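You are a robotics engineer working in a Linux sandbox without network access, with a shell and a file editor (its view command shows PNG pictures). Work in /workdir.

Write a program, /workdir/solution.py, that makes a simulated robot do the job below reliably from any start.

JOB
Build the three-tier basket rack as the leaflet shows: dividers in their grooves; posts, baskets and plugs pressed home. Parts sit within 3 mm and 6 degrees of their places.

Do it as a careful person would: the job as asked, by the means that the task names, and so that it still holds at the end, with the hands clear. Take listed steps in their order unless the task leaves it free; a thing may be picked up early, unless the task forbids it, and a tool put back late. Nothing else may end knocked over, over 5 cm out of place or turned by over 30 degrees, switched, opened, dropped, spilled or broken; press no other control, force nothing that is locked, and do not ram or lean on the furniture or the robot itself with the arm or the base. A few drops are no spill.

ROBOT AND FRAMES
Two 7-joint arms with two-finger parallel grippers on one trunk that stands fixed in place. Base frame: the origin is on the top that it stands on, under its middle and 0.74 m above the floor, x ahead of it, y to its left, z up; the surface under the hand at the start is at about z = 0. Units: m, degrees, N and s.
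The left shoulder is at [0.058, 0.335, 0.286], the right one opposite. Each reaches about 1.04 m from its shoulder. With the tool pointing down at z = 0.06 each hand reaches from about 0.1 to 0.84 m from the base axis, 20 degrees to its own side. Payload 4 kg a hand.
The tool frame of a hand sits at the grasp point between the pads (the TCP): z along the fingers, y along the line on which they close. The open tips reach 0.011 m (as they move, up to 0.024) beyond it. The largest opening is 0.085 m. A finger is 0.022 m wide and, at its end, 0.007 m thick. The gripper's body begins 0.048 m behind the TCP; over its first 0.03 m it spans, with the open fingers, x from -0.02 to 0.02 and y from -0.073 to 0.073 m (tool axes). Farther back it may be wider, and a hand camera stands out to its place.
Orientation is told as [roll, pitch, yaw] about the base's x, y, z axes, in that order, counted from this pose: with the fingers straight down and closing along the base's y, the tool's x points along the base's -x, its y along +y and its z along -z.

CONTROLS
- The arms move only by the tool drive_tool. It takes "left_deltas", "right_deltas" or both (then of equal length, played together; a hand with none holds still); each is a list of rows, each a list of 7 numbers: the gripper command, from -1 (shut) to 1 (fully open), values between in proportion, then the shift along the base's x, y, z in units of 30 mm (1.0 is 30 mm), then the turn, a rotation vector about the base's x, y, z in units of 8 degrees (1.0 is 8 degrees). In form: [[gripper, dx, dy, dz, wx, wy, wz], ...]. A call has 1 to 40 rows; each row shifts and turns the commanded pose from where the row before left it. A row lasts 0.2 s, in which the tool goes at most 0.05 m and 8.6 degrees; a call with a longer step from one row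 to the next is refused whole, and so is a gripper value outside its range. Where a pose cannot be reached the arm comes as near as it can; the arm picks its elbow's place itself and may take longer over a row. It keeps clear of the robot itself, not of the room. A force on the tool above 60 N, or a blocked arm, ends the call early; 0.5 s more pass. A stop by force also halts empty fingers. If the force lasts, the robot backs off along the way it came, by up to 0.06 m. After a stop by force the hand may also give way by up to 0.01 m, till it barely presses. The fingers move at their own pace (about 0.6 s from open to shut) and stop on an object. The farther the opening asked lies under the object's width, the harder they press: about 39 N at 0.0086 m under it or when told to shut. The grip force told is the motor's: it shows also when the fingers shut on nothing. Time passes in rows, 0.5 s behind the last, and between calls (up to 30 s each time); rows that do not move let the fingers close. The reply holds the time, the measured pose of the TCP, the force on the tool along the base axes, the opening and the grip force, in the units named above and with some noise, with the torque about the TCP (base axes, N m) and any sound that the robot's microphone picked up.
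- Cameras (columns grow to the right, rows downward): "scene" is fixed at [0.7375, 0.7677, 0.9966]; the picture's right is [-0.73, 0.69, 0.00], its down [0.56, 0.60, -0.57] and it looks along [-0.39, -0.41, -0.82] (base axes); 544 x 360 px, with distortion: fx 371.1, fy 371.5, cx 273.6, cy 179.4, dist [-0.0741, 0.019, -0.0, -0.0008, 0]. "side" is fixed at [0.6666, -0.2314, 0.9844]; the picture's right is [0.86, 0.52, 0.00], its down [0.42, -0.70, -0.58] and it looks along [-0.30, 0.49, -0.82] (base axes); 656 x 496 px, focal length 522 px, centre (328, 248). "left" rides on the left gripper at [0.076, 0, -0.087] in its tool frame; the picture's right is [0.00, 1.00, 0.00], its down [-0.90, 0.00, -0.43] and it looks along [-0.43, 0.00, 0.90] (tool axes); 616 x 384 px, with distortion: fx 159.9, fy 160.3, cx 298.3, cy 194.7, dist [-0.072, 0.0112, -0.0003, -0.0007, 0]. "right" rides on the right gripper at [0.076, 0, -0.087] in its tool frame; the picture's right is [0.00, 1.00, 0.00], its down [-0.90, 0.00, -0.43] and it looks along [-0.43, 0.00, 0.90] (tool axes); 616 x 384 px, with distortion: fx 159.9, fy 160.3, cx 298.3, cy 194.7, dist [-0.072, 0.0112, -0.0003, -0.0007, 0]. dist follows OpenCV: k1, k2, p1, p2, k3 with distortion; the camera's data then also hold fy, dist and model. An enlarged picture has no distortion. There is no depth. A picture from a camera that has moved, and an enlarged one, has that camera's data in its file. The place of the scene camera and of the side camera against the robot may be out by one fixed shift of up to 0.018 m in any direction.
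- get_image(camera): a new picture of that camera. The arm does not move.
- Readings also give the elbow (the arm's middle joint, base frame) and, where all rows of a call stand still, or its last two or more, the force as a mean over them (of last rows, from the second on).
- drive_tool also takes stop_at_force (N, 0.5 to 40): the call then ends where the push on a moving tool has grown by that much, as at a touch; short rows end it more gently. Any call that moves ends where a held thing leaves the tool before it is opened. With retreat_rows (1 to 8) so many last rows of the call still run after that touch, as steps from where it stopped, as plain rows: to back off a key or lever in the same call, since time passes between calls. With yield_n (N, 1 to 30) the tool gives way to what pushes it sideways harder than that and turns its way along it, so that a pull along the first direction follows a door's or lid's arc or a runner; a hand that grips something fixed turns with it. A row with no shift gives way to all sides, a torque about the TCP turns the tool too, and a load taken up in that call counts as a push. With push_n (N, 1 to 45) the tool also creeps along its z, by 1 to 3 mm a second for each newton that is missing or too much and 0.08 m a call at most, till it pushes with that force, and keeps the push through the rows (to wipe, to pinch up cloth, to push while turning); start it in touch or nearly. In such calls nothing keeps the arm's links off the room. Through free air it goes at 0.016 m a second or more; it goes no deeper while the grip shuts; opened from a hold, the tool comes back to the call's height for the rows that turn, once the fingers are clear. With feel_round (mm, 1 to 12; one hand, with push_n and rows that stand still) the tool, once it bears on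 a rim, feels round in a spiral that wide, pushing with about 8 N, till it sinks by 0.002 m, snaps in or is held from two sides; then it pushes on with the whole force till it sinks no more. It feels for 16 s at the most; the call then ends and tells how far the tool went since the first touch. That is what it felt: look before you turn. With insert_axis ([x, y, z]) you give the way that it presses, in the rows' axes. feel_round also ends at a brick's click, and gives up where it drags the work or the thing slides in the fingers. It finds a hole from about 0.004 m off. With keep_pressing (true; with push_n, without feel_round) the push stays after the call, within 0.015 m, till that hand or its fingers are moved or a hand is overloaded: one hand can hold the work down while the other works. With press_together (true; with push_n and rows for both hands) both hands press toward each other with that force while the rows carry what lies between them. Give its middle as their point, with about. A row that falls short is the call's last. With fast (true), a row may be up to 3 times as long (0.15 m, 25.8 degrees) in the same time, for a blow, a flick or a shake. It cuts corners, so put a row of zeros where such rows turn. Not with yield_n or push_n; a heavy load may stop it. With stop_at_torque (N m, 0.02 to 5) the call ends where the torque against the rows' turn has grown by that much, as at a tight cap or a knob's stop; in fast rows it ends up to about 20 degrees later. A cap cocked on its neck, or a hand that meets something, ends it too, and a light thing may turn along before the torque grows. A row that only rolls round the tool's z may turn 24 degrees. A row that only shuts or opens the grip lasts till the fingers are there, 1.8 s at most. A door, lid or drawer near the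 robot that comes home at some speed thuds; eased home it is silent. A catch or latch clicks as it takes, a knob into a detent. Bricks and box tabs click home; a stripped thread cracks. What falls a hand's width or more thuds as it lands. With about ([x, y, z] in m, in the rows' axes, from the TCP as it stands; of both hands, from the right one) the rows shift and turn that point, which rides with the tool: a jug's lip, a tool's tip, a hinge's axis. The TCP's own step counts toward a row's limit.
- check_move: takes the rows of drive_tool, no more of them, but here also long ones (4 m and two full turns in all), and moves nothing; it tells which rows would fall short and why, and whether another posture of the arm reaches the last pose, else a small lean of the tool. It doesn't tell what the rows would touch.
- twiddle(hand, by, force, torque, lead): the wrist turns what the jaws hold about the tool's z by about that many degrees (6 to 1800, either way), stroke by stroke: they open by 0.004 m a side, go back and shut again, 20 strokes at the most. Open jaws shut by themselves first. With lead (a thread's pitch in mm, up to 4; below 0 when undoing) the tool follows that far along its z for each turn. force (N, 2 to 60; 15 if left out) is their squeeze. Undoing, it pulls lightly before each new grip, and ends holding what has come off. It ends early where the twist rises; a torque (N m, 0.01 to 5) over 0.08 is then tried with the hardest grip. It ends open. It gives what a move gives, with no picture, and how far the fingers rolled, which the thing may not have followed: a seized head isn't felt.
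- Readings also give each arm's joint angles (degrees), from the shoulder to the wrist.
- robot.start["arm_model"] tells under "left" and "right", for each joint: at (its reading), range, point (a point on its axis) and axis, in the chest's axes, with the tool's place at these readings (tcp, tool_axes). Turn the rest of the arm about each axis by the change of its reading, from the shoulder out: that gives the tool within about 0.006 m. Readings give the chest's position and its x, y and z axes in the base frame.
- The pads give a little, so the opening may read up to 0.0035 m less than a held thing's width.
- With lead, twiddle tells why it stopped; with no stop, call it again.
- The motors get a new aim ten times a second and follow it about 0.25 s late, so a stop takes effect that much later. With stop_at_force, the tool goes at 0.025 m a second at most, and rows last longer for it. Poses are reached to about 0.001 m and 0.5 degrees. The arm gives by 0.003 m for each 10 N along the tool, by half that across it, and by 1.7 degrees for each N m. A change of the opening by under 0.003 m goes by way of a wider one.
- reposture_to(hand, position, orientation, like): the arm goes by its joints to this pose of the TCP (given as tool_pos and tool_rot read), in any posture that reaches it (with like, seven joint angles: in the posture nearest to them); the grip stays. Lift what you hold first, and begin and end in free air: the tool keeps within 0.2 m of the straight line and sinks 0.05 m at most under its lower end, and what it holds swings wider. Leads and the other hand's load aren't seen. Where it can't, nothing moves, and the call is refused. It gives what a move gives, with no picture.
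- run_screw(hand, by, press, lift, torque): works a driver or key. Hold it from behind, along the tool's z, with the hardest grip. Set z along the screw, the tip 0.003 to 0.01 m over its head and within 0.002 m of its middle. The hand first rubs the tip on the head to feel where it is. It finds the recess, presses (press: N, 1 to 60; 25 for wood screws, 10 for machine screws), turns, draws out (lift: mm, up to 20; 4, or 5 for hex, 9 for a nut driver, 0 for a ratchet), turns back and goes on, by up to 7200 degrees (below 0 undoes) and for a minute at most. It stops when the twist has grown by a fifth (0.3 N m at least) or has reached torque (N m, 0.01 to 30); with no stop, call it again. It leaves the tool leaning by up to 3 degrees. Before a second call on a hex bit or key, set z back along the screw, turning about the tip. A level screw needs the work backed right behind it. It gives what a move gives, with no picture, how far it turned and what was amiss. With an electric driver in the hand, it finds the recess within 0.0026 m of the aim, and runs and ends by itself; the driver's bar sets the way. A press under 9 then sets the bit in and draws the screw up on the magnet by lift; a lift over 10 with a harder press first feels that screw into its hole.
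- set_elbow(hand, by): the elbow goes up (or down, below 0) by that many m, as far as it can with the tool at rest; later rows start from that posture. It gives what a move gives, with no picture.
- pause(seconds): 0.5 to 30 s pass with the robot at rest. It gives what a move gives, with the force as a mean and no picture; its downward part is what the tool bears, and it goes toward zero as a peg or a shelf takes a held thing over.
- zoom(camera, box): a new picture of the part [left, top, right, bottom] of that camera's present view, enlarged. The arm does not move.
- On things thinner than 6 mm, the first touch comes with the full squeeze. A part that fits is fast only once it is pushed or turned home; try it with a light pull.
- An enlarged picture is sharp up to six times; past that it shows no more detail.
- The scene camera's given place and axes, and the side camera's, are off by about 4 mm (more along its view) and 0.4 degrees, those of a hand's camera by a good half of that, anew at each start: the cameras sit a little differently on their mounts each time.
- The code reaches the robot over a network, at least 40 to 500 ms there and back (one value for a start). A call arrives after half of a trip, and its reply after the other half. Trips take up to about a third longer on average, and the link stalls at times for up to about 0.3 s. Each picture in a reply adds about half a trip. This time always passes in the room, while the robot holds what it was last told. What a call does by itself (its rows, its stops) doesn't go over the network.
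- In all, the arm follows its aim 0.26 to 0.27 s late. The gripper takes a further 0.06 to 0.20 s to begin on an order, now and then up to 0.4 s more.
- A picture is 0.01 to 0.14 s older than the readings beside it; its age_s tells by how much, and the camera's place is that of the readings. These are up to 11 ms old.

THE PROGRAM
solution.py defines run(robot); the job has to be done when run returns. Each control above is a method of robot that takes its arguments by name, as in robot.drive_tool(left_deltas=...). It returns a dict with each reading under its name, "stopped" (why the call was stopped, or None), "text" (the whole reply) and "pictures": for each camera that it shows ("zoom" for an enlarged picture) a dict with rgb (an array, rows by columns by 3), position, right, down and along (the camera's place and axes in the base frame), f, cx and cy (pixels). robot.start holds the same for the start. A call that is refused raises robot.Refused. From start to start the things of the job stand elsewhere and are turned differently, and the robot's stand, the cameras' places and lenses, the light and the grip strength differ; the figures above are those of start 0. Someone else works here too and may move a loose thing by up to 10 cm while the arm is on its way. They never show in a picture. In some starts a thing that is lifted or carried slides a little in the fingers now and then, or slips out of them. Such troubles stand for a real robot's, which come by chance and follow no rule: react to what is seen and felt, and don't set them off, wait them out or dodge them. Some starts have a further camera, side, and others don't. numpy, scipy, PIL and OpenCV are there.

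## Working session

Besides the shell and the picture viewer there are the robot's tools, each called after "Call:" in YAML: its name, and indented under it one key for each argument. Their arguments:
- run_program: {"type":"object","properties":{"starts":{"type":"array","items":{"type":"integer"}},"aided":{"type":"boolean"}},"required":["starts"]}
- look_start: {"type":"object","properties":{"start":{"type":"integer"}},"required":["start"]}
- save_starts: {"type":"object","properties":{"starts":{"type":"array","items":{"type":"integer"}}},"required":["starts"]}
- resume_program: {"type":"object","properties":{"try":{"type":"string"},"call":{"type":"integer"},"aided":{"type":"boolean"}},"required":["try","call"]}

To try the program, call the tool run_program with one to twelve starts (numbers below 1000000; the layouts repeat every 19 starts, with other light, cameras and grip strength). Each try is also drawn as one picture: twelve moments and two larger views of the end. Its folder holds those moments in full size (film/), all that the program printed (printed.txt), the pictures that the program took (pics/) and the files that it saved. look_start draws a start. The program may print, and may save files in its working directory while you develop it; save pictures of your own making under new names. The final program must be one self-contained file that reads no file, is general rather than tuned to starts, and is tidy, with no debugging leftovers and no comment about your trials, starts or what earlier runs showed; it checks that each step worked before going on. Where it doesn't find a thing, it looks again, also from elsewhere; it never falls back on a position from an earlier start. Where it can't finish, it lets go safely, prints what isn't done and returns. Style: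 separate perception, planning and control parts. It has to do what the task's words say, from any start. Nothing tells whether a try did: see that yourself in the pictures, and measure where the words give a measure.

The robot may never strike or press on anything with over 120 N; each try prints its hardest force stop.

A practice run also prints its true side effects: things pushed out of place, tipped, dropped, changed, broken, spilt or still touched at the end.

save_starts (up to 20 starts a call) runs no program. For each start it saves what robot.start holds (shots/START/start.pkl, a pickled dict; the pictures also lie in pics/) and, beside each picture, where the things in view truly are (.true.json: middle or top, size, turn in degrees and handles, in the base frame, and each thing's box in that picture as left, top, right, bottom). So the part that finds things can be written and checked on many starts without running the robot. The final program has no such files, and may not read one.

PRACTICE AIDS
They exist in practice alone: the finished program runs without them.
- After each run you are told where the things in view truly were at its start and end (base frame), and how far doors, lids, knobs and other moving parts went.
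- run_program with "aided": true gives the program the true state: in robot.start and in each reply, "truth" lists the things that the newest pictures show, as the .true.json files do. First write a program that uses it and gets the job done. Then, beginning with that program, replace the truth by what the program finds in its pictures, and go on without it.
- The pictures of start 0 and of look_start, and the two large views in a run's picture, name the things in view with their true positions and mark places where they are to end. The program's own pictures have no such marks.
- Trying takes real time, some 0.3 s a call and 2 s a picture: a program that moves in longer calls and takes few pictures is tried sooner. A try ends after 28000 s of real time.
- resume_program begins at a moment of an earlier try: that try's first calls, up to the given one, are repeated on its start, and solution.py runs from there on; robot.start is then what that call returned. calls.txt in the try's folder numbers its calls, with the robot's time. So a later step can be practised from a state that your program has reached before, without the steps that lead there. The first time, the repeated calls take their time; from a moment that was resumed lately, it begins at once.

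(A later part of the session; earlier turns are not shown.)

```bash
cd /workdir && grep -v "repos err\|drive g=\|TRUE" runs/014_start1/log.txt | cut -c1-220 | head -230
```

```text
#4 zoom right _sweep
#6 zoom right _sweep
#9 zoom left _sweep
#11 zoom left _sweep
  @sight_basket blue 57 [207.2 299.5  78.7] [ 0.4  0.1 90.2] d=[-5.5  4.1  6.7] [0.4 0.1 0. ] (0.2s)
  @sight_basket blue None (0.0s)
  @rim_agrees True (0.0s)
  @sight_basket blue 74 [221.6 302.6  70.2] [-0.  -0.1 90. ] d=[ 2.4 -7.8 -1.8] [-0.  -0.1 -0.4] (0.1s)
  @sight_basket blue 75 [221.7 302.6  70.3] [-0.  -0.2 89.9] d=[14.3 -9.4 -1.7] [-0.  -0.2  8.4] (0.1s)
  @rim_agrees True (0.0s)
  @rim_agrees True (0.0s)
#14 zoom left _calibrate
  @sight_basket blue 114 [215.3 301.8  69. ] [-0.1  0.4 89.9] d=[-0.8  6.3 -3. ] [-0.1  0.4 -0. ] (0.2s)
#17 zoom left _calibrate
  @sight_basket blue 108 [216.1 300.9  69. ] [ 0.2 -0.2 89.9] d=[-1.7  5.6 -3. ] [ 0.2 -0.2 -0.1] (0.2s)
#19 zoom left _calibrate
  @sight_basket blue 116 [220.7 300.2  68.9] [-0.9 -0.  89.9] d=[-2.4  1.  -3.1] [-0.9 -0.   0. ] (0.1s)
#21 zoom left _calibrate
  @sight_basket blue 113 [220.3 297.8  69.1] [-0.7 -0.2 89.9] d=[-4.8  1.4 -2.9] [-0.7 -0.2 -0.1] (0.1s)
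#26 zoom right _calibrate
  @sight_basket blue 95 [219.6 301.6  75.4] [ 0.5  0.1 90.1] d=[-1.   2.   3.4] [0.5 0.1 0.1] (0.1s)
#28 zoom right _calibrate
  @sight_basket blue 86 [218.1 301.4  75.3] [-0.4 -0.4 89.8] d=[-1.2  3.6  3.3] [-0.4 -0.4 -0.1] (0.1s)
#30 zoom right _calibrate
  @sight_basket blue 111 [217.4 302.1  76. ] [ 0.4  0.3 90.2] d=[-0.5  4.2  4. ] [0.4 0.3 0.3] (0.1s)
#32 zoom right _calibrate
  @sight_basket blue 104 [216.5 302.9  76.2] [-0.   0.5 90.3] d=[0.3 5.1 4.2] [-0.   0.5  0.4] (0.1s)
  @_calibrate [217.8 299.6  72.3] [-0.  0. 90.] [array([ 1.28,  3.28, -1.91,  0.01,  0.23,  0.1 ]), array([ 2.68, -1.25,  2.97,  0.14, -0.07,  0.12])] (3.5s)
  @sight_basket pink 56 [129.5  13.1  60.4] [ 0.4 -0.  91.5] d=[-6.5 -5.3  0.4] [ 0.4 -0.   7.3] (0.1s)
  @sight_basket pink 54 [129.5  13.1  60.4] [ 0.4 -0.  91.5] d=[-6.  -7.   0.4] [ 0.4 -0.   7.7] (0.1s)
  @sight_basket pink 54 [129.5  13.1  60.4] [ 0.4 -0.  91.5] d=[ -5.5 -13.3  12.4] [ 0.4 -0.   6.5] (0.1s)
  @sight_basket pink 55 [129.6  13.1  60.4] [ 0.4 -0.  91.5] d=[ -4.9 -15.1  12.4] [ 0.4 -0.   6.9] (0.1s)
  @rim_agrees False (0.0s)
  @rim_agrees False (0.0s)
  @rim_agrees False (0.0s)
  @rim_agrees False (0.0s)
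  @sight_basket pink 46 [140.8  13.   60.3] [ 0.1  0.4 91.7] d=[11.4 -1.1  0.3] [ 0.1  0.4 -4.7] (0.1s)
  @sight_basket pink 46 [140.8  13.   60.2] [ 0.1  0.4 91.7] d=[ 8.6 -1.2  0.2] [ 0.1  0.4 -4.2] (0.1s)
  @sight_basket pink 46 [140.9  13.   60.3] [ 0.1  0.4 91.7] d=[ 18.7 -11.5  12.3] [ 0.1  0.4 -4.6] (0.1s)
  @sight_basket pink 46 [140.8  13.   60.2] [ 0.1  0.5 91.7] d=[ 15.9 -11.6  12.2] [ 0.1  0.5 -4.1] (0.1s)
  @rim_agrees False (0.0s)
  @rim_agrees False (0.0s)
  @rim_agrees False (0.0s)
  @rim_agrees False (0.0s)
  @sight_basket yellow 59 [220.2 630.6  60. ] [-0.3  0.  90.6] d=[-2.2 -0.9 -0. ] [-0.3  0.  -0.2] (0.1s)
  @sight_basket yellow 59 [220.1 630.8  59.6] [-0.2 -0.  90.6] d=[-3.5 -0.1 -0.4] [-0.2 -0.   0.4] (0.1s)
  @sight_basket yellow 58 [207.2 630.4  60. ] [-0.3  0.1 90.6] d=[-8.   2.1 12. ] [-0.3  0.1 -0.6] (0.1s)
  @sight_basket yellow 59 [207.2 630.3  60.1] [-0.3  0.  90.6] d=[-5.6  1.9 12.1] [-0.3  0.  -1.5] (0.1s)
  @rim_agrees False (0.0s)
  @rim_agrees False (0.0s)
  @rim_agrees False (0.0s)
  @rim_agrees False (0.0s)
  @sight_basket yellow 98 [220.9 633.   61.7] [-0.3  0.  90.5] d=[ 0.  -2.9  1.7] [-0.3  0.  -0.2] (0.1s)
  @sight_basket yellow 98 [220.9 633.   61.7] [-0.3  0.  90.5] d=[-0.2 -5.9  1.7] [-0.3  0.  -0.3] (0.1s)
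  @sight_basket yellow 98 [220.9 633.   61.6] [-0.3  0.  90.5] d=[ 4.5 -8.4 13.6] [-0.3  0.   0.8] (0.1s)
  @sight_basket yellow 98 [220.9 633.   61.6] [-0.3  0.  90.5] d=[  2.3 -10.8  13.6] [-0.3  0.  -0.1] (0.1s)
  @rim_agrees True (0.0s)
  @rim_agrees True (0.0s)
  @rim_agrees True (0.0s)
  @rim_agrees True (0.0s)
  @search post 0.83@[349, -13, 67] 0.82@[414, -59, 67] 0.82@[349, -59, 67] 0.81@[414, -13, 67] 0.81@[349, -106, 67] 0.81@[414, -105, 67] 0.81@[350, 32, 67] 0.73@[414, 32, 67] 0.34@[388, -181, 67] (0.7s)
  @search post 0.76@[349, 32, 67] 0.72@[349, -14, 67] 0.72@[414, -14, 67] 0.71@[349, -60, 67] 0.70@[414, 32, 67] 0.62@[415, -58, 67] 0.56@[350, -105, 67] 0.47@[415, -105, 67] 0.30@[484, 201, 67] (0.9s)
  @search post 0.32@[483, 272, 67] (0.7s)
  @search post  (0.9s)
  @search divider 0.51@[223, -153, 37] 0.48@[277, -152, 37] 0.49@[250, -153, 37] 0.41@[357, 7, 36] 0.40@[343, -151, 37] (6.3s)
  @search divider  (9.0s)
  @search divider 0.59@[384, 639, 36] 0.55@[385, 594, 37] 0.50@[384, 549, 37] 0.32@[410, 639, 37] (9.3s)
  @search divider 0.61@[384, 553, 37] 0.41@[409, 553, 36] 0.41@[384, 751, 37] 0.39@[343, 751, 37] 0.38@[409, 751, 37] (5.1s)
  @search plug 0.69@[351, -189, 11] (1.0s)
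  @search plug 0.92@[323, 237, 23] 0.73@[481, 233, 11] 0.31@[416, -97, 12] (1.3s)
  @search plug 0.93@[417, 480, 24] 0.78@[322, 237, 23] 0.48@[480, 233, 11] 0.31@[509, 599, 11] (1.3s)
  @search plug 0.78@[417, 481, 23] 0.57@[93, 693, 23] 0.34@[97, 770, 24] (1.0s)
#35 zoom right _sweep
#37 zoom right _sweep
#41 zoom left _sweep
#43 zoom left _sweep
  @sight_basket pink 75 [143.2  13.   61.2] [-0.   0.3 91.8] d=[-0.3 -4.9  1.2] [-0.   0.3  0.4] (0.1s)
  @sight_basket pink 76 [143.1  13.   61.1] [ 0.   0.3 91.8] d=[-0.5 -7.2  1.1] [0.  0.3 0.4] (0.1s)
  @sight_basket pink 75 [143.2  13.   61.1] [ 0.   0.3 91.8] d=[-4.6 -9.5 13.1] [ 0.   0.3 -1. ] (0.1s)
  @sight_basket pink 75 [143.1  12.9  61.1] [ 0.   0.3 91.8] d=[ -3.6 -11.9  13.1] [0.  0.3 0. ] (0.1s)
  @rim_agrees True (0.0s)
  @rim_agrees True (0.0s)
  @rim_agrees True (0.0s)
  @rim_agrees True (0.0s)
  @sight_basket pink 63 [142.7  15.3  60.5] [-0.4  0.  91.5] d=[ 3.7 -3.7  0.5] [-0.4  0.   0.9] (0.1s)
  @sight_basket pink 62 [142.6  15.4  60.6] [-0.5  0.  91.5] d=[ 5.8 -4.9  0.6] [-0.5  0.   1.5] (0.1s)
  @sight_basket pink 65 [142.5  15.3  60.4] [-0.4  0.1 91.6] d=[  8.8 -12.8  12.4] [-0.4  0.1  0.1] (0.1s)
  @sight_basket pink 64 [142.7  15.3  60.5] [-0.4  0.  91.6] d=[  6.6 -11.8  12.5] [-0.4  0.  -0.6] (0.1s)
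  @rim_agrees False (0.0s)
  @rim_agrees False (0.0s)
  @rim_agrees False (0.0s)
  @rim_agrees False (0.0s)
  @survey 
    blue basket [217.8 299.6  72.3] [-0.  0. 90.]
    yellow basket [220.9 633.   60. ] [ 0.   0.  90.5]
    post [349.3 -13.4 119.5] [0. 0. 0.]
    post [414.1 -59.1 119.5] [0. 0. 0.]
    post [349.  -59.5 119.5] [0. 0. 0.]
    post [414.2 -13.2 119.5] [0. 0. 0.]
    post [ 348.8 -105.6  119.5] [0. 0. 0.]
    post [ 413.8 -105.5  119.5] [0. 0. 0.]
    post [349.5  32.3 119.5] [0. 0. 0.]
    post [414.5  32.4 119.6] [0. 0. 0.]
    divider [384.3 552.9  61. ] [ 0.   0.  -0.2]
    divider [384.4 639.4  61. ] [ 0.   0.  -0.1]
    divider [384.5 594.3  61. ] [ 0.  0. -0.]
    divider [ 223.4 -152.7   61. ] [  0.    0.  179.6]
    plug [416.7 480.5  35. ] [0. 0. 0.]
    plug [322.7 237.4  35. ] [0. 0. 0.]
    plug [480.7 233.1  23. ] [0. 0. 0.]
    plug [ 350.8 -189.2   22.9] [0. 0. 0.]
    pink basket [143.1  13.   60. ] [ 0.   0.  91.8] (47.1s)
  @choose_grasp ===== divider [0.3844 0.6394 0.061 ] left hold 1.00 cost 2.95 (1.8s)
#46 zoom left confirm
  @search divider 0.62@[383, 640, 37] (0.7s)
  @confirm True [382.6 639.6  61. ] [0.  0.  0.1] (0.7s)
#53 zoom left measure_basket
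  @sight_basket blue 102 [217.  299.3  72.3] [-0.1 -0.  89.9] d=[-0.4  0.8 -0. ] [-0.1 -0.  -0.1] (0.2s)
  @bring seat [216.9 259.3  76.3] [ -0.    0.1 179.9] (0.8s)
  @entered divider True touch [ 0.  -0.1  0. ] then [ 0.  -0.1  0. ]
  @press height -2.3 (0.5s)
#70 zoom left seen_in_place
  @sight_basket blue 96 [217.8 298.   72.3] [-0.1 -0.  89.9] d=[-1.3 -0.8 -0. ] [-0. -0. -0.] (0.2s)
  @best divider 0.48 [218.1 258.6  76.9] [  0.7   0.1 179.9] d=[-0.4 -0.6  0.6] [0.8 0.  0.1] foot=[ 0.4 -0.1  0.7] (0.3s)
  @seen_in_place True (0.8s)
  @choose_grasp ===== divider [0.3845 0.5943 0.061 ] left hold 1.00 cost 4.00 (2.4s)
#73 zoom left confirm
  @search divider 0.64@[383, 595, 37] (0.6s)
  @confirm True [383.3 595.2  61.1] [ 0.  0. -0.] (0.7s)
#80 zoom left measure_basket
  @sight_basket blue 78 [216.6 299.   72.3] [-0.1  0.  90. ] d=[ 0.9  1.2 -0. ] [-0.   0.   0.1] (0.2s)
  @bring seat [216.6 339.   76.3] [  0.    0.1 180. ] (0.8s)
  @entered divider True touch [ 0.1 -0.3  0.6] then [ 0.1 -0.3  0.6]
  @press height -2.9 (0.3s)
#91 zoom left seen_in_place
  @sight_basket blue 55 [217.4 299.1  72.3] [-0.1  0.  90.2] d=[ 0.2 -0.8  0. ] [-0.  -0.   0.2] (0.2s)
  @best divider 0.45 [217.2 339.1  76.7] [   0.6    0.  -179.9] d=[0.1 0.  0.4] [ 0.6 -0.1 -0.1] foot=[-0.2 -0.5  0.4] (0.4s)
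  @seen_in_place True (0.8s)
  @choose_grasp ===== post [0.3495 0.0323 0.1195] left hold 0.16 cost 1.38 (1.9s)
#94 zoom left confirm
  @search post 0.82@[350, 34, 67] (0.2s)
  @confirm True [349.9  33.6 119.7] [0. 0. 0.] (0.3s)
#100 zoom left measure_load
  @best post 0.58 [282.7 189.6 237.6] [  0.1   0.2 105.5] d=[-0.   0.5  0.1] [ 0.1  0.2 -0. ] foot=[-0.6 -0.5  0.1] (0.2s)
#101 zoom left measure_basket
  @sight_basket blue 27 [217.2 297.9  72.3] [-0.1  0.  90.1] d=[-1.3  0.2  0. ] [ 0.   0.  -0.1] (0.2s)
  @bring seat [283.2 188.  165.4] [ -0.1   0.  105.1] (0.8s)
      >> heard: snap
  @entered post True touch [0.2 0.9 5.3] then [0.6 0.3 0.1]
  @choose_grasp ===== post [ 0.3493 -0.0134  0.1195] left hold 0.16 cost 1.68 (2.9s)
#108 zoom left confirm
  @search post 0.80@[350, -13, 67] (0.3s)
  @confirm True [350.2 -12.6 119.7] [0. 0. 0.] (0.3s)
#117 zoom left measure_load
  @best post 0.52 [281.  407.8 237.1] [ -0.    0.1 180. ] d=[ 1.4  0.1 -0.4] [ 0.1  0.1 -0. ] foot=[-1.3 -0.3 -0.4] (0.2s)
#118 zoom left measure_basket
  @sight_basket blue 67 [216.8 298.5  72.3] [-0.1  0.1 90. ] d=[0.7 0.5 0. ] [-0.   0.1 -0.1] (0.2s)
  @bring seat [282.6 408.6 165.4] [  0.1   0.1 180. ] (2.2s)
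      >> heard: snap
  @entered post True touch [-0.4 -0.1  7. ] then [ 0.1 -0.2 -0.3]
  @choose_grasp ===== post [ 0.349  -0.0595  0.1195] right hold 0.16 cost 1.77 (3.9s)
#127 zoom right confirm
  @search post 0.83@[350, -59, 67] (0.2s)
  @confirm True [349.9 -59.2 119.6] [0. 0. 0.] (0.3s)
#133 zoom right measure_load
  @best post 0.67 [148.2 187.8 235.6] [   0.2    0.7 -149.8] d=[ 1.9  0.1 -1. ] [ 0.   0.4 -0. ] foot=[-0.9 -0.7 -1. ] (0.2s)
#134 zoom right measure_basket
  @sight_basket blue 84 [217.5 298.2  72.3] [-0.1  0.  89.9] d=[-0.3 -0.7  0. ] [ 0.  -0.  -0.1] (0.2s)
  @bring seat [151.  188.4 165.2] [   0.1    0.1 -150.1] (0.7s)
      >> heard: snap
  @entered post True touch [0.9 0.5 6.5] then [0.8 0.7 0.3]
  @choose_grasp ===== post [ 0.3488 -0.1056  0.1195] left hold 1.04 cost 3.00 (4.0s)
#144 zoom left confirm
  @search post 0.71@[349, -106, 67] (0.2s)
  @confirm True [ 348.6 -106.   119.6] [0. 0. 0.] (0.2s)
#152 zoom left measure_load
  @best post 0.73 [151.9 408.6 237.8] [  -0.    -0.3 -150.2] d=[-0.8  0.2  0.5] [ 0.1 -0.4 -0. ] foot=[ 0.2 -0.3  0.5] (0.2s)
#153 zoom left measure_basket
  @sight_basket blue 72 [217.3 297.8  72.4] [-0.1  0.  90. ] d=[-0.4  0.2  0. ] [0.  0.  0.1] (0.2s)
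  @bring seat [151.1 407.9 165.1] [   0.1    0.1 -150. ] (1.2s)
      >> heard: snap
  @entered post True touch [-0.3 -0.   5.8] then [-0.1  0.1 -0.5]
#161 zoom left measure_posts
  @sight_basket blue 94 [217.7 298.3  72.4] [-0.1  0.  89.8] d=[ 0.5 -0.4 -0. ] [-0.   0.  -0.2] (0.2s)
  @best post 0.71 [283.  187.1 165.6] [-0.1 -0.2 89.8] d=[-1.   0.1  0. ] [ 0.  -0.3 -0. ] foot=[-0.2 -0.5  0. ] (0.2s)
  @best post 0.00 [151.1 188.6 165.3] [-0.1  0.  89.8] d=[0. 0. 0.] [0. 0. 0.] foot=[0. 0. 0.] (0.0s)
  @best post 0.75 [283.3 408.  165.4] [-0.3  0.  89.8] d=[-0.1  0.6 -0. ] [-0.2 -0.   0. ] foot=[-0.2 -0.1 -0. ] (0.1s)
  @best post 0.67 [151.  408.5 165.1] [-0.4  0.  89.8] d=[-0.1  0.9  0. ] [-0.3 -0.   0. ] foot=[-0.3 -0.   0. ] (0.1s)
  @measure_posts [ -0.3   0.4 105. ] [0.  0.  0.1] (1.0s)
  @choose_grasp ===== pink basket [0.1431 0.013  0.06  ] left hold 0.00 cost 1.44 (0.7s)
#164 zoom left confirm
  @sight_basket pink 97 [139.8  12.2  60.9] [ 0.1 -0.3 91.5] d=[-0.6  3.4  0.9] [ 0.1 -0.3 -0.3] (0.1s)
  @rim_agrees False (0.0s)
  @confirm False [143.1  13.   60. ] [ 0.   0.  91.8] (0.2s)
#170 zoom right _circle
  @sight_basket pink 101 [140.9  12.3  60.9] [ 0.8  0.2 91.6] d=[ 0.1 -2.2  0.9] [0.8 0.2 0.1] (0.1s)
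  @sight_basket pink 100 [140.8  12.3  60.8] [ 0.7  0.1 91.6] d=[-2.1  0.1  0.8] [0.7 0.1 1.8] (0.1s)
  @sight_basket pink 100 [140.8  12.3  60.8] [ 0.7  0.1 91.6] d=[ 4.3 -3.2 12.8] [0.7 0.1 0.5] (0.1s)
  @sight_basket pink 99 [140.8  12.3  60.8] [ 0.7  0.1 91.6] d=[  6.9 -10.4  12.8] [ 0.7  0.1 -2.7] (0.1s)
  @rim_agrees True (0.0s)
  @rim_agrees True (0.0s)
  @rim_agrees True (0.0s)
  @rim_agrees True (0.0s)
#181 zoom left measure_load
  @sight_basket pink 81 [216.6 297.3 241.2] [  1.   -0.1 -90.1] d=[ 0.9 -0.1 -0.5] [ 0.8 -0.1 -0.1] (0.1s)
  @bring seat [217.1 298.1 177.4] [  0.1  -0.  -90.1] (0.7s)
      >> heard: snap
#184 zoom left measure_load
  @sight_basket pink 77 [216.5 298.  177.4] [  0.5   0.  -90.2] d=[-0.1 -0.5 -0.2] [0.3 0.1 0.1] (0.1s)
  @entered basket True touch [-0.1 -0.1  0.3] then [-0.6 -0.1  0.1]
  @press height -2.6 (0.5s)
#196 zoom left seat_basket
  @sight_basket pink None (0.0s)
  @choose_grasp ===== divider [0.3843 0.5529 0.061 ] left hold 0.40 cost 1.71 (1.2s)
#201 zoom left confirm
  @search divider 0.64@[383, 550, 36] (0.5s)
  @confirm True [383.1 549.9  61. ] [0.  0.  0.1] (0.6s)
#209 zoom left measure_basket
  @sight_basket pink 105 [217.  299.7 177.5] [  0.2  -0.  -90.2] d=[-1.7 -0.   0.2] [ 0.  -0.  -0.1] (0.1s)
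  @bring seat [217.  299.7 181.5] [  0.    0.2 179.8] (0.5s)
  @entered divider True touch [-0.8  0.6 -0.8] then [-0.8  0.6 -0.8]
  @press height -3.5 (0.4s)
PRINT divider on the pink basket: the divider is not in its grooves; trying again
  @choose_grasp ===== divider [0.217  0.2997 0.1815] left hold 0.72 cost 2.24 (1.4s)
#221 zoom left confirm
  @search divider  (0.4s)
  @confirm False [217.  299.7 181.5] [  0.    0.2 179.8] (0.5s)
#223 zoom left _circle
  @search divider  (4.4s)
#225 zoom left _circle
```

```bash
cd /workdir && grep -n "#7[6-9] \|#8[0-9] \|#9[0-2] \|>>\|TRUE" runs/013_start11/log.txt | sed -n 1,200p | awk -F: '$1>95' | cut -c1-250 | tail -40; grep -il "slid\|slip\|left the tool" runs/*/log.txt runs/*/printed.txt runs/*/calls.txt 2>/dev/null
```

```text
103:      TRUE short post [0.15, 0.191, 0.185] yaw 135.0 tilt 0
111:      >> heard: snap
113:#76 t=154.7 l drive g=-0.27 d=[0. 0. 0.] n=1 {} -> [0.1515, 0.1911, 0.1437] [-0.2, -18.0, 119.9] F[-0.7, -0.4, 0.1] T[0.02, 0.04, -0.01] w=0.0312 
114:#77 t=156.5 l drive g=-0.27 d=[ 0.  0. 72.] n=6 {} -> [0.1507, 0.1929, 0.2116] [-0.2, -17.9, 120.0] F[0.7, -0.1, -0.6] T[0.04, -0.02, -0.01] w=0.0312 
115:#78 zoom {'camera': 'left', 'box': [228, 129, 368, 216]} after_post
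116:      TRUE short post [0.151, 0.191, 0.113] yaw 134.0 tilt 0
118:#79 t=158.7 l drive g=-0.27 d=[0. 0. 0.] n=1 {} -> [0.1506, 0.1929, 0.2114] [-0.2, -18.0, 119.9] F[-0.4, -0.4, 0.2] T[-0.03, 0.02, -0.03] w=0.0312 
119:#80 t=161.2 l repos err=[ 0.   0.  -0.7] dq=1.8 -> [0.35, -0.059, 0.1693] [-0.1, -0.1, 119.9] F[0.5, 0.0, 0.1] T[0.0, -0.02, -0.03] w=0.0312 
120:#81 zoom {'camera': 'left', 'box': [228, 150, 371, 239]} hover_post
121:#82 t=165.8 l drive g=-0.27 d=[  0.   0. -72.] n=18 {'stop_at_force': 6} -> [0.35, -0.0593, 0.0977] [-0.1, -0.1, 119.9] F[-0.7, -0.5, -0.2] T[-0.02, 0.02, -0.02] w=0.0312 
122:#83 t=166.8 l drive g=-1.00 d=[0. 0. 0.] n=1 {} -> [0.35, -0.0594, 0.0976] [-0.1, 0.0, 119.9] F[0.4, 0.7, -0.3] T[0.0, 0.0, -0.01] w=0.0161 
123:#84 t=169.3 l drive g=-1.00 d=[ 0.  0. 72.] n=9 {} -> [0.349, -0.0595, 0.1706] [-0.1, 0.0, 119.9] F[0.5, -1.0, 0.8] T[-0.01, -0.02, -0.01] w=0.0161 
124:#85 t=170.8 l repos err=[0.1 0.3 0.1] dq=0.3 -> [0.3491, -0.0594, 0.2208] [-0.1, 0.0, 119.9] F[-0.2, -0.8, -1.3] T[0.0, -0.01, -0.02] w=0.0161 
125:#86 t=173.2 l repos err=[  2.4 -18.5   0.5] dq=2.4 -> [0.4134, 0.2068, 0.2322] [0.1, 0.2, -177.5] F[0.2, -0.1, -0.7] T[0.0, 0.02, 0.01] w=0.0 STOP:stopped (left hand): the held thing left the tool; the comma
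126:      >> heard: thud
127:      >> stopped (left hand): the held thing left the tool; the commanded pose is now the measured one
runs/013_start11/log.txt
runs/013_start2/log.txt
```

```bash
cd /workdir && ls runs/014_start1 | head -100 | tr '\n' ' '; head -20 runs/014_start1/calls.txt; grep -n "TRUE" runs/011_start15/log.txt | head -70 | cut -c1-150
```

```text
c0004.pkl c0004.png c0006.pkl c0006.png c0009.pkl c0009.png c0011.pkl c0011.png c0014.pkl c0014.png c0017.pkl c0017.png c0019.pkl c0019.png c0021.pkl c0021.png c0026.pkl c0026.png c0028.pkl c0028.png c0030.pkl c0030.png c0032.pkl c0032.png c0035.pkl c0035.png c0037.pkl c0037.png c0041.pkl c0041.png c0043.pkl c0043.png c0046.pkl c0046.png c0053.pkl c0053.png c0070.pkl c0070.png c0073.pkl c0073.png c0080.pkl c0080.png c0091.pkl c0091.png c0094.pkl c0094.png c0100.pkl c0100.png c0101.pkl c0101.png c0108.pkl c0108.png c0117.pkl c0117.png c0118.pkl c0118.png c0127.pkl c0127.png c0133.pkl c0133.png c0134.pkl c0134.png c0144.pkl c0144.png c0152.pkl c0152.png c0153.pkl c0153.png c0161.pkl c0161.png c0164.pkl c0164.png c0170.pkl c0170.png c0181.pkl c0181.png c0184.pkl c0184.png c0196.pkl c0196.png c0201.pkl c0201.png c0209.pkl c0209.png c0221.pkl c0221.png c0223.pkl c0223.png c0225.pkl c0225.png c0227.pkl c0227.png c0229.pkl c0229.png c0233.pkl c0233.png c0235.pkl c0235.png c0238.pkl c0238.png 1 5.1 s reposture_to
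2 10.2 s reposture_to
3 19.0 s reposture_to
4 19.0 s zoom
5 21.8 s reposture_to
6 21.9 s zoom
7 27.4 s reposture_to
8 30.1 s reposture_to
9 30.2 s zoom
10 32.9 s reposture_to
11 33.0 s zoom
12 38.1 s reposture_to
13 42.4 s reposture_to
14 42.4 s zoom
15 45.3 s reposture_to
16 47.7 s reposture_to
17 47.8 s zoom
18 52.4 s reposture_to
19 52.5 s zoom
20 55.1 s reposture_to
```

```bash
cd /workdir && grep -n -i -B3 -A3 "slid\|slip\|left the tool" runs/013_start2/log.txt | cut -c1-330 | head -40; sed -n 125,150p runs/013_start11/log.txt | cut -c1-300; cat runs/013_start11/printed.txt | tail -5; ls runs/013_start11/film
```

```text
262-#170 t=322.0 l drive g=0.00 d=[  0.   0. -50.] n=13 {'stop_at_force': 6} -> [0.248, 0.1236, 0.084] [-0.2, -18.1, 60.2] F[0.2, 0.2, 1.9] T[-0.01, -0.04, 0.02] w=0.0428 STOP:stopped in row 5 (left hand): the force on the tool changed 
263-#171 zoom {'camera': 'left', 'box': [241, 153, 354, 224]} down_plug
264-#172 t=323.5 l drive g=-1.00 d=[0. 0. 0.] n=1 {} -> [0.2487, 0.1237, 0.0855] [-0.4, -18.0, 60.3] F[2.1, 0.1, 5.1] T[0.0, -0.04, 0.0] w=0.0 
265:#173 t=324.6 l drive g=-1.00 d=[ 0.  0. 50.] n=7 {} -> [0.2469, 0.124, 0.0905] [-0.2, -18.0, 60.2] F[-0.7, 0.4, 0.7] T[-0.02, 0.01, 0.03] w=0.0 STOP:stopped in row 3 (left hand): the held thing left the tool; 
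266:      >> stopped in row 3 (left hand): the held thing left the tool; the commanded pose is now the measured one
267-  EXPECT plug [250.7 130.4  67.2] [-0.19 -0.   60.14]
268-#174 zoom {'camera': 'left', 'box': [247, 189, 349, 253]} lifted_plug
269-      TRUE pink basket [0.206, 0.007, 0.036] yaw -107.0 tilt 0
#86 t=173.2 l repos err=[  2.4 -18.5   0.5] dq=2.4 -> [0.4134, 0.2068, 0.2322] [0.1, 0.2, -177.5] F[0.2, -0.1, -0.7] T[0.0, 0.02, 0.01] w=0.0 STOP:stopped (left hand): the held thing left the tool; the comma
      >> heard: thud
      >> stopped (left hand): the held thing left the tool; the commanded pose is now the measured one
Traceback (most recent call last):
  File "solution.py", line 1097, in run
    for k in np.argsort(transform(B['blue'].pose, SOCKETS)[:, 1]): e.post(B['blue'], k)
                                                                   ~~~~~~^^^^^^^^^^^^^^
  File "solution.py", line 1049, in post
    a, T = s.fetch(part, basket, [pose_of(SOCKETS[k] + (0, 0, TIER - SPIGOT))], [basket] + s.posts_below(basket))
           ~~~~~~~^^^^^^^^^^^^^^^^^^^^^^^^^^^^^^^^^^^^^^^^^^^^^^^^^^^^^^^^^^^^^^^^^^^^^^^^^^^^^^^^^^^^^^^^^^^^^^^
  File "solution.py", line 1020, in fetch
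    a.travel(shifted(T.seat @ T.hold.pose, H * UP), T.seat_posture)
    ~~~~~~~~^^^^^^^^^^^^^^^^^^^^^^^^^^^^^^^^^^^^^^^^^^^^^^^^^^^^^^^
  File "solution.py", line 819, in travel
    self.settle_at(self.linkage.forward(stop)[0][0], stop)
    ~~~~~~~~~~~~~~^^^^^^^^^^^^^^^^^^^^^^^^^^^^^^^^^^^^^^^^
  File "solution.py", line 801, in settle_at
    raise Trouble(f"the {self.hand} arm was stopped: {reply['stopped']}")
<run_path>.Trouble: the left arm was stopped: stopped (left hand): the held thing left the tool; the commanded pose is now the measured one

00_0s.png
01_21s.png
02_36s.png
03_49s.png
04_63s.png
05_77s.png
06_98s.png
07_116s.png
08_129s.png
09_145s.png
10_162s.png
11_173s.png
```

```bash
cd /workdir && cut -c1-200 runs/011_start15/log.txt | grep -v "repos err" | sed -n 1,90p
```

```text
#1 zoom {'camera': 'side', 'box': [189, 166, 408, 331]}
TRUTH []
#2 zoom {'camera': 'side', 'box': [286, 224, 504, 390]}
TRUTH []
#3 zoom {'camera': 'side', 'box': [405, 308, 624, 473]}
TRUTH []
#4 zoom {'camera': 'side', 'box': [194, 289, 413, 455]}
TRUTH []
[(0.381, 0.376, 0.024), (0.487, 0.01, 0.012)]
=== PLAN divider [0.385 0.55  0.061] -> [0.218 0.26  0.076] [('left', 2.21, 1.0)] [-49.  21.   0. 132. -62.  21. -74.] [ 13.  19.   0. 130.  -7.  56.  -8.] cpu 0.8
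#7 t=8.9 l drive g=-0.48 d=[0. 0. 0.] n=1 {} -> [0.4531, 0.5302, 0.3257] [0.0, 0.0, 0.0] F[-0.1, 0.1, 1.1] T[0.01, 0.01, 0.02] w=0.0223 
      newkeys {'left_mean force': '[-0.14, 0.17, 0.16]', "left joints allow a turn about the tool's z of": '[340.0, -70.0]', 'right_mean force': '[-0.05, -0.22, 0.25]'}
#10 t=18.1 l drive g=-0.48 d=[  0.   0. -60.] n=15 {'stop_at_force': 6} -> [0.385, 0.5505, 0.0599] [-0.1, -24.9, -0.1] F[-0.2, -0.2, -0.5] T[0.0, 0.03, -0.01] w=0.0223 
#11 t=19.6 l drive g=-1.00 d=[0. 0. 0.] n=1 {} -> [0.385, 0.5504, 0.0599] [-0.2, -24.9, 0.0] F[0.8, -0.7, 0.5] T[-0.02, -0.02, 0.0] w=0.0024 
#12 t=22.0 l drive g=-1.00 d=[ 0.  0. 60.] n=8 {} -> [0.3847, 0.5496, 0.1205] [-0.1, -24.9, -0.1] F[0.0, -1.0, 0.7] T[-0.01, 0.01, -0.01] w=0.0024 
#17 zoom {'camera': 'side', 'box': [185, 236, 349, 360]}
TRUTH [('divider', [0.218, 0.26, 0.092], -90.0, 0, [0.067, 0.116])]
#18 t=34.2 l drive g=-1.00 d=[  0.   0. -46.] n=12 {'stop_at_force': 5} -> [0.2182, 0.2595, 0.0748] [0.1, -25.1, -179.9] F[-0.1, 0.5, -0.2] T[-0.01, 0.05, -0.02] w=0.0024 STOP:stopped in row 12 (left 
      >> stopped in row 12 (left hand): the force on the tool changed by as much as was asked; the commanded pose now lies on the row's line, as far along as the tool got
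      newkeys {'stopped in row 12 (left hand)': 'the force on the tool changed by as much as was asked; the commanded pose now li'}
   above seat mm [ 0.2 -0.5 -0.2]
#19 t=35.6 l drive g=-1.00 d=[ 0.  0. -6.] n=2 {'stop_at_force': 10} -> [0.2183, 0.2595, 0.0748] [0.1, -25.1, -179.9] F[1.0, 0.7, 1.3] T[-0.03, 0.07, 0.0] w=0.0024 STOP:stopped in row 2 (left hand): t
      >> stopped in row 2 (left hand): the force on the tool changed by as much as was asked; the commanded pose now lies on the row's line, as far along as the tool got
      newkeys {'stopped in row 2 (left hand)': 'the force on the tool changed by as much as was asked; the commanded pose now li'}
   above seat mm [ 0.3 -0.5 -0.2]
#20 t=37.0 l drive g=-0.48 d=[0. 0. 0.] n=1 {} -> [0.2183, 0.2595, 0.0748] [0.1, -25.1, -179.9] F[-1.0, 0.6, 0.1] T[0.0, -0.01, 0.03] w=0.0221 
#21 t=38.9 l drive g=-0.48 d=[ 0.  0. 60.] n=5 {} -> [0.2182, 0.2604, 0.1351] [0.1, -24.9, -179.9] F[0.7, 0.6, 0.0] T[0.02, -0.01, -0.01] w=0.0221 
#22 zoom {'camera': 'scene', 'box': [156, 129, 292, 219]}
TRUTH [('divider', [0.218, 0.26, 0.052], -90.0, 0, [0.027, 0.076])]
=== PLAN divider [0.385 0.595 0.061] -> [0.218 0.34  0.076] [('left', 1.97, 1.0)] [-30.  42.   0.  87.  13.  73.  24.] [ -2.  18.   0. 132.   1.  55.   1.] cpu 0.8
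#23 t=41.2 l drive g=-0.48 d=[0. 0. 0.] n=1 {} -> [0.218, 0.2604, 0.1348] [0.1, -25.1, -179.9] F[-0.2, -1.1, 0.3] T[-0.01, 0.01, 0.04] w=0.0221 
#25 t=48.1 l drive g=-0.48 d=[  0.   0. -60.] n=15 {'stop_at_force': 6} -> [0.3848, 0.5948, 0.06] [0.1, -25.0, -179.9] F[0.7, -0.5, -0.8] T[0.01, 0.02, 0.01] w=0.0221 
#26 t=49.3 l drive g=-1.00 d=[0. 0. 0.] n=1 {} -> [0.3848, 0.5948, 0.0601] [0.1, -25.0, -179.9] F[0.1, 0.0, -1.1] T[0.0, -0.02, -0.03] w=0.0024 
#27 t=51.8 l drive g=-1.00 d=[ 0.  0. 60.] n=8 {} -> [0.3851, 0.595, 0.1204] [0.0, -24.9, -179.9] F[0.1, 1.0, 0.1] T[-0.01, -0.02, -0.03] w=0.0024 
#31 zoom {'camera': 'side', 'box': [157, 212, 321, 336]}
TRUTH [('divider', [0.218, 0.26, 0.052], -90.0, 0, [0.027, 0.076]), ('divider', [0.218, 0.34, 0.092], 90.0, 0, [0.067, 0.116])]
#32 t=61.3 l drive g=-1.00 d=[  0.   0. -46.] n=12 {'stop_at_force': 5} -> [0.2183, 0.3401, 0.0753] [-0.2, -24.9, -179.8] F[-0.2, 0.1, 0.8] T[-0.02, 0.06, -0.04] w=0.0024 STOP:stopped in row 12 (left 
      >> stopped in row 12 (left hand): the force on the tool changed by as much as was asked; the commanded pose now lies on the row's line, as far along as the tool got
   above seat mm [0.3 0.1 0.3]
#33 t=62.6 l drive g=-1.00 d=[ 0.  0. -6.] n=2 {'stop_at_force': 10} -> [0.2183, 0.3401, 0.0753] [-0.2, -24.9, -179.8] F[0.1, -0.2, 1.1] T[0.0, 0.07, 0.0] w=0.0024 STOP:stopped in row 2 (left hand): t
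      >> stopped in row 2 (left hand): the force on the tool changed by as much as was asked; the commanded pose now lies on the row's line, as far along as the tool got
   above seat mm [0.3 0.1 0.3]
#34 t=63.8 l drive g=-0.48 d=[0. 0. 0.] n=1 {} -> [0.2183, 0.3401, 0.0753] [-0.2, -25.0, -179.8] F[-0.9, -0.4, 1.1] T[0.0, -0.02, 0.02] w=0.0221 
#35 t=65.6 l drive g=-0.48 d=[ 0.  0. 60.] n=5 {} -> [0.2179, 0.34, 0.1355] [-0.2, -24.8, -179.7] F[0.3, 0.8, -0.3] T[0.0, 0.02, 0.03] w=0.0221 
#36 zoom {'camera': 'scene', 'box': [171, 112, 307, 202]}
TRUTH [('divider', [0.218, 0.26, 0.052], -90.0, 0, [0.027, 0.076]), ('divider', [0.218, 0.34, 0.052], 90.0, 0, [0.027, 0.076])]
=== PLAN post [0.35  0.033 0.119] -> [0.284 0.41  0.165] [('left', 1.12, 0.0), ('right', 1.77, 0.72)] [ 45.  23.   0. 104.   0.  52.  15.] [-20.  -3.   0. 128.  -0.  55.  50.] cpu 1.4
#37 t=69.0 l drive g=-0.27 d=[0. 0. 0.] n=1 {} -> [0.2178, 0.34, 0.1352] [-0.2, -25.0, -179.8] F[0.6, 0.0, -0.7] T[0.02, 0.01, -0.03] w=0.0307 
#39 t=76.5 l drive g=-0.27 d=[  0.   0. -72.] n=18 {'stop_at_force': 6} -> [0.3498, 0.0334, 0.098] [-0.1, 0.1, 120.1] F[0.0, -1.2, 0.8] T[0.0, 0.01, -0.02] w=0.0307 
#40 t=78.0 l drive g=-1.00 d=[0. 0. 0.] n=1 {} -> [0.3498, 0.0334, 0.0983] [0.0, 0.1, 120.1] F[-0.4, 0.1, 0.3] T[0.01, 0.03, 0.02] w=0.0162 
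#41 t=80.5 l drive g=-1.00 d=[ 0.  0. 72.] n=9 {} -> [0.3499, 0.0332, 0.1701] [-0.1, 0.2, 120.1] F[-0.3, -0.2, 0.7] T[0.02, 0.02, 0.02] w=0.0162 
#45 t=89.2 l drive g=-1.00 d=[  0.   0. -24.] n=6 {'stop_at_force': 4} -> [0.2845, 0.4099, 0.1503] [-0.1, -0.1, 150.0] F[-0.3, 0.9, -0.1] T[-0.01, 0.01, -0.04] w=0.0162 STOP:stopped in row 6 (left han
      >> stopped in row 6 (left hand): the force on the tool changed by as much as was asked; the commanded pose now lies on the row's line, as far along as the tool got
      newkeys {'stopped in row 6 (left hand)': 'the force on the tool changed by as much as was asked; the commanded pose now li'}
   above seat mm [ 0.5 -0.1  6.3]
#46 t=91.3 l drive g=-1.00 d=[0. 0. 0.] n=6 {'push_n': 15, 'insert_axis': [-0.0, -0.0, -1.0]} -> [0.2848, 0.41, 0.1442] [-0.2, -0.1, 150.0] F[-1.3, 0.6, 16.1] T[-0.02, 0.14, 0.0] w=0.0162 
      >> heard: snap
      newkeys {'heard': 'snap'}
   above seat mm [0.8 0.  0.2]
#47 t=93.1 l drive g=-0.27 d=[0. 0. 0.] n=1 {} -> [0.2846, 0.4098, 0.1442] [-0.1, -0.1, 150.0] F[-0.2, 0.0, 0.1] T[-0.02, 0.01, 0.0] w=0.0312 
#48 t=95.1 l drive g=-0.27 d=[ 0.  0. 72.] n=6 {} -> [0.2846, 0.4101, 0.2107] [-0.2, 0.0, 150.0] F[0.6, 0.0, 0.2] T[0.02, -0.02, 0.01] w=0.0312 
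=== PLAN post [ 0.35  -0.013  0.119] -> [0.284 0.19  0.165] [('left', 0.75, 0.0), ('right', 0.69, 0.0)] [ 47.  25.   0. 102.   0.  53.  43.] [67. 39.  0. 67.  0. 74.  8.] cpu 0.6
#50 t=100.8 r drive g=-0.27 d=[0. 0. 0.] n=1 {} -> [0.3601, -0.3596, 0.3596] [-0.3, 0.1, -100.2] F[0.7, -1.3, 0.3] T[0.01, 0.01, 0.02] w=0.0304 
      newkeys {"right joints allow a turn about the tool's z of": '[260.0, -90.0]'}
#52 t=108.6 r drive g=-0.27 d=[  0.   0. -72.] n=18 {'stop_at_force': 6} -> [0.3498, -0.0126, 0.0975] [-0.2, 0.0, -90.3] F[-0.2, 0.0, -0.5] T[0.04, 0.0, 0.02] w=0.0304 
#53 t=110.0 r drive g=-1.00 d=[0. 0. 0.] n=1 {} -> [0.3498, -0.0126, 0.0978] [-0.1, 0.0, -90.0] F[-0.9, 0.2, -0.6] T[-0.03, 0.0, 0.0] w=0.0167 
#54 t=112.6 r drive g=-1.00 d=[ 0.  0. 72.] n=9 {} -> [0.3497, -0.0134, 0.1705] [-0.1, 0.1, -90.0] F[-1.1, -0.2, -0.1] T[-0.02, -0.01, 0.0] w=0.0167 
#57 t=118.7 r drive g=-1.00 d=[  0.   0. -24.] n=6 {'stop_at_force': 4} -> [0.284, 0.1899, 0.149] [-0.1, 0.0, -105.0] F[-0.3, -0.4, -0.4] T[-0.02, -0.03, 0.01] w=0.0167 STOP:stopped in row 6 (right ha
      >> stopped in row 6 (right hand): the force on the tool changed by as much as was asked; the commanded pose now lies on the row's line, as far along as the tool got
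      newkeys {'stopped in row 6 (right hand)': 'the force on the tool changed by as much as was asked; the commanded pose now li'}
   above seat mm [ 0.  -0.1  5. ]
#58 t=120.7 r drive g=-1.00 d=[0. 0. 0.] n=6 {'push_n': 15, 'insert_axis': [-0.0, -0.0, -1.0]} -> [0.2846, 0.1908, 0.1435] [-0.1, 0.2, -105.0] F[-0.9, -3.3, 15.4] T[-0.24, 0.12, -0.01] w=0.0167 
      >> heard: snap
   above seat mm [ 0.6  0.8 -0.5]
#59 t=122.3 r drive g=-0.27 d=[0. 0. 0.] n=1 {} -> [0.2845, 0.1906, 0.1435] [-0.1, 0.0, -105.0] F[0.3, 0.0, 0.2] T[-0.02, 0.02, -0.01] w=0.0314 
#60 t=124.3 r drive g=-0.27 d=[ 0.  0. 72.] n=6 {} -> [0.2846, 0.1904, 0.2065] [-0.1, 0.1, -105.0] F[0.2, 0.9, 0.3] T[-0.04, 0.02, 0.01] w=0.0314 
=== PLAN post [ 0.35  -0.059  0.119] -> [0.152 0.41  0.165] [('left', 2.48, 1.28), ('right', 4.53, 1.28)] [ 38.  23.   0. 117. -55.  31. -82.] [-44.   9.   0. 126.  -1.  77.  -1.] cpu 3.2
#64 t=136.2 l drive g=-0.27 d=[0. 0. 0.] n=1 {} -> [0.3602, 0.6597, 0.3598] [0.1, 0.1, -130.0] F[-0.3, -1.2, 0.4] T[0.0, -0.02, -0.01] w=0.0312 
#67 t=146.8 l drive g=-0.27 d=[  0.   0. -72.] n=18 {'stop_at_force': 6} -> [0.35, -0.0589, 0.098] [-0.2, -32.0, -89.9] F[-0.3, -0.1, 0.0] T[0.02, 0.01, -0.03] w=0.0312 
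#68 t=148.1 l drive g=-1.00 d=[0. 0. 0.] n=1 {} -> [0.35, -0.059, 0.098] [-0.2, -32.0, -89.9] F[0.3, -0.3, 0.4] T[0.0, 0.02, -0.01] w=0.0159 
#69 t=150.8 l drive g=-1.00 d=[ 0.  0. 72.] n=9 {} -> [0.3496, -0.0584, 0.1703] [-0.2, -32.0, -89.9] F[0.8, 0.0, 0.3] T[-0.01, 0.01, 0.01] w=0.0159 
#75 t=165.4 l drive g=-1.00 d=[  0.   0. -24.] n=6 {'stop_at_force': 4} -> [0.1521, 0.4097, 0.1498] [0.1, -32.0, -135.2] F[0.2, -0.2, -0.5] T[0.0, 0.0, 0.02] w=0.0159 STOP:stopped in row 6 (left hand)
      >> stopped in row 6 (left hand): the force on the tool changed by as much as was asked; the commanded pose now lies on the row's line, as far along as the tool got
   above seat mm [ 0.1 -0.3  5.8]
#76 t=167.7 l drive g=-1.00 d=[0. 0. 0.] n=6 {'push_n': 15, 'insert_axis': [-0.0, -0.0, -1.0]} -> [0.1524, 0.4103, 0.1437] [0.1, -32.1, -135.2] F[-0.4, -0.8, 12.1] T[0.02, -0.01, -0.01] w=0.0159 
      >> heard: snap
   above seat mm [ 0.4  0.3 -0.3]
#77 t=169.6 l drive g=-0.27 d=[0. 0. 0.] n=1 {} -> [0.1524, 0.4103, 0.1438] [0.1, -32.0, -135.2] F[0.0, 0.1, 0.9] T[-0.01, 0.0, -0.02] w=0.0304 
#78 t=171.6 l drive g=-0.27 d=[ 0.  0. 72.] n=6 {} -> [0.152, 0.4102, 0.2117] [0.1, -31.8, -135.2] F[1.3, -0.4, 0.1] T[0.0, 0.02, 0.0] w=0.0304 
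=== PLAN post [ 0.35  -0.105  0.119] -> [0.152 0.19  0.165] [('left', 1.79, 0.72), ('right', 0.88, 0.0)] [ 38.  18.   0. 113.   0.  49.  52.] [80. 34.  0. 77.  0. 69. 10.] cpu 1.4
```

```bash
cd /workdir && cat runs/01[1-4]*/log.txt | grep -o "heard: .*" | sort | uniq -c; for r in runs/011* runs/013* runs/014*; do echo -n "$r: "; grep "g=-1.00" $r/log.txt | grep -o "w=0.00[1-4][0-9]*" | sort | uniq -c | awk '{printf "%s×%s ", $2,$1}'; echo; done; grep -n "above seat\|PLAN" runs/011_start15/log.txt | cut -c1-90 | sed -n 20,80p
```

```text
     15 heard: pop
     80 heard: snap
      3 heard: thud
      3 heard: thud, thud
runs/011_start15: w=0.0024×8 w=0.0025×8 
runs/011_start3: w=0.0023×8 w=0.0024×8 
runs/011_start5: w=0.0022×4 w=0.0024×4 w=0.0025×8 
runs/011_start7: w=0.0023×8 w=0.0025×4 w=0.0026×4 
runs/013_start0: w=0.0024×3 
runs/013_start1: w=0.0026×3 
runs/013_start10: w=0.0025×3 
runs/013_start11: w=0.0023×3 
runs/013_start2: w=0.0023×3 
runs/013_start9: w=0.0027×3 
runs/014_start1: w=0.0023×3 w=0.0024×3 w=0.0026×3 w=0.0027×40 
152:   above seat mm [-0.8  0.1 12.2]
208:=== PLAN divider [0.385 0.64  0.061] -> [0.218 0.3   0.181] [('left', 1.46, 0.4)] [-39
224:   above seat mm [-0.2 -0.3 11.3]
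227:   above seat mm [ 0.6 -0.1  8.9]
232:=== PLAN post [0.415 0.033 0.119] -> [0.152 0.19  0.27 ] [('left', 0.75, 0.0), ('right
244:   above seat mm [-0.1 -0.2  5.8]
247:   above seat mm [-0.3  0.6  0.3]
250:=== PLAN post [ 0.415 -0.013  0.119] -> [0.152 0.41  0.27 ] [('left', 1.3, 0.0)] [44. 
265:   above seat mm [-0.1 -0.2  6.8]
268:   above seat mm [0.5 0.5 1.1]
271:=== PLAN post [ 0.415 -0.059  0.119] -> [0.284 0.19  0.27 ] [('left', 0.95, 0.0), ('ri
282:   above seat mm [-0.2 -0.5  4.2]
285:   above seat mm [ 0.5  0.1 -0.8]
288:=== PLAN post [ 0.415 -0.105  0.119] -> [0.284 0.41  0.27 ] [('left', 1.22, 0.0), ('ri
303:   above seat mm [ 0.2 -0.2  5.6]
306:   above seat mm [ 1.2  0.7 -0. ]
309:=== PLAN basket [0.218 0.605 0.06 ] -> [0.218 0.3   0.282] [('left', 0.64, 0.0)] [-50.
325:   above seat mm [ 0.5 -0.4 19.3]
384:=== PLAN divider [0.385 0.685 0.061] -> [0.218 0.3   0.286] [('left', 0.95, 0.0)] [-48
401:   above seat mm [0.3 0.  0.9]
404:   above seat mm [ 0.7 -0.2  0.2]
409:=== PLAN plug [0.381 0.376 0.035] -> [0.284 0.19  0.295] [('left', 0.65, 0.0), ('right
422:   above seat mm [-0.2  0.   4.8]
425:   above seat mm [ 1.5 -1.  -0.3]
441:=== PLAN plug [0.487 0.01  0.023] -> [0.152 0.19  0.295] [('left', 0.75, 0.0), ('right
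456:   above seat mm [0.2 0.  4.9]
459:   above seat mm [ 0.5  0.5 -0.3]
```

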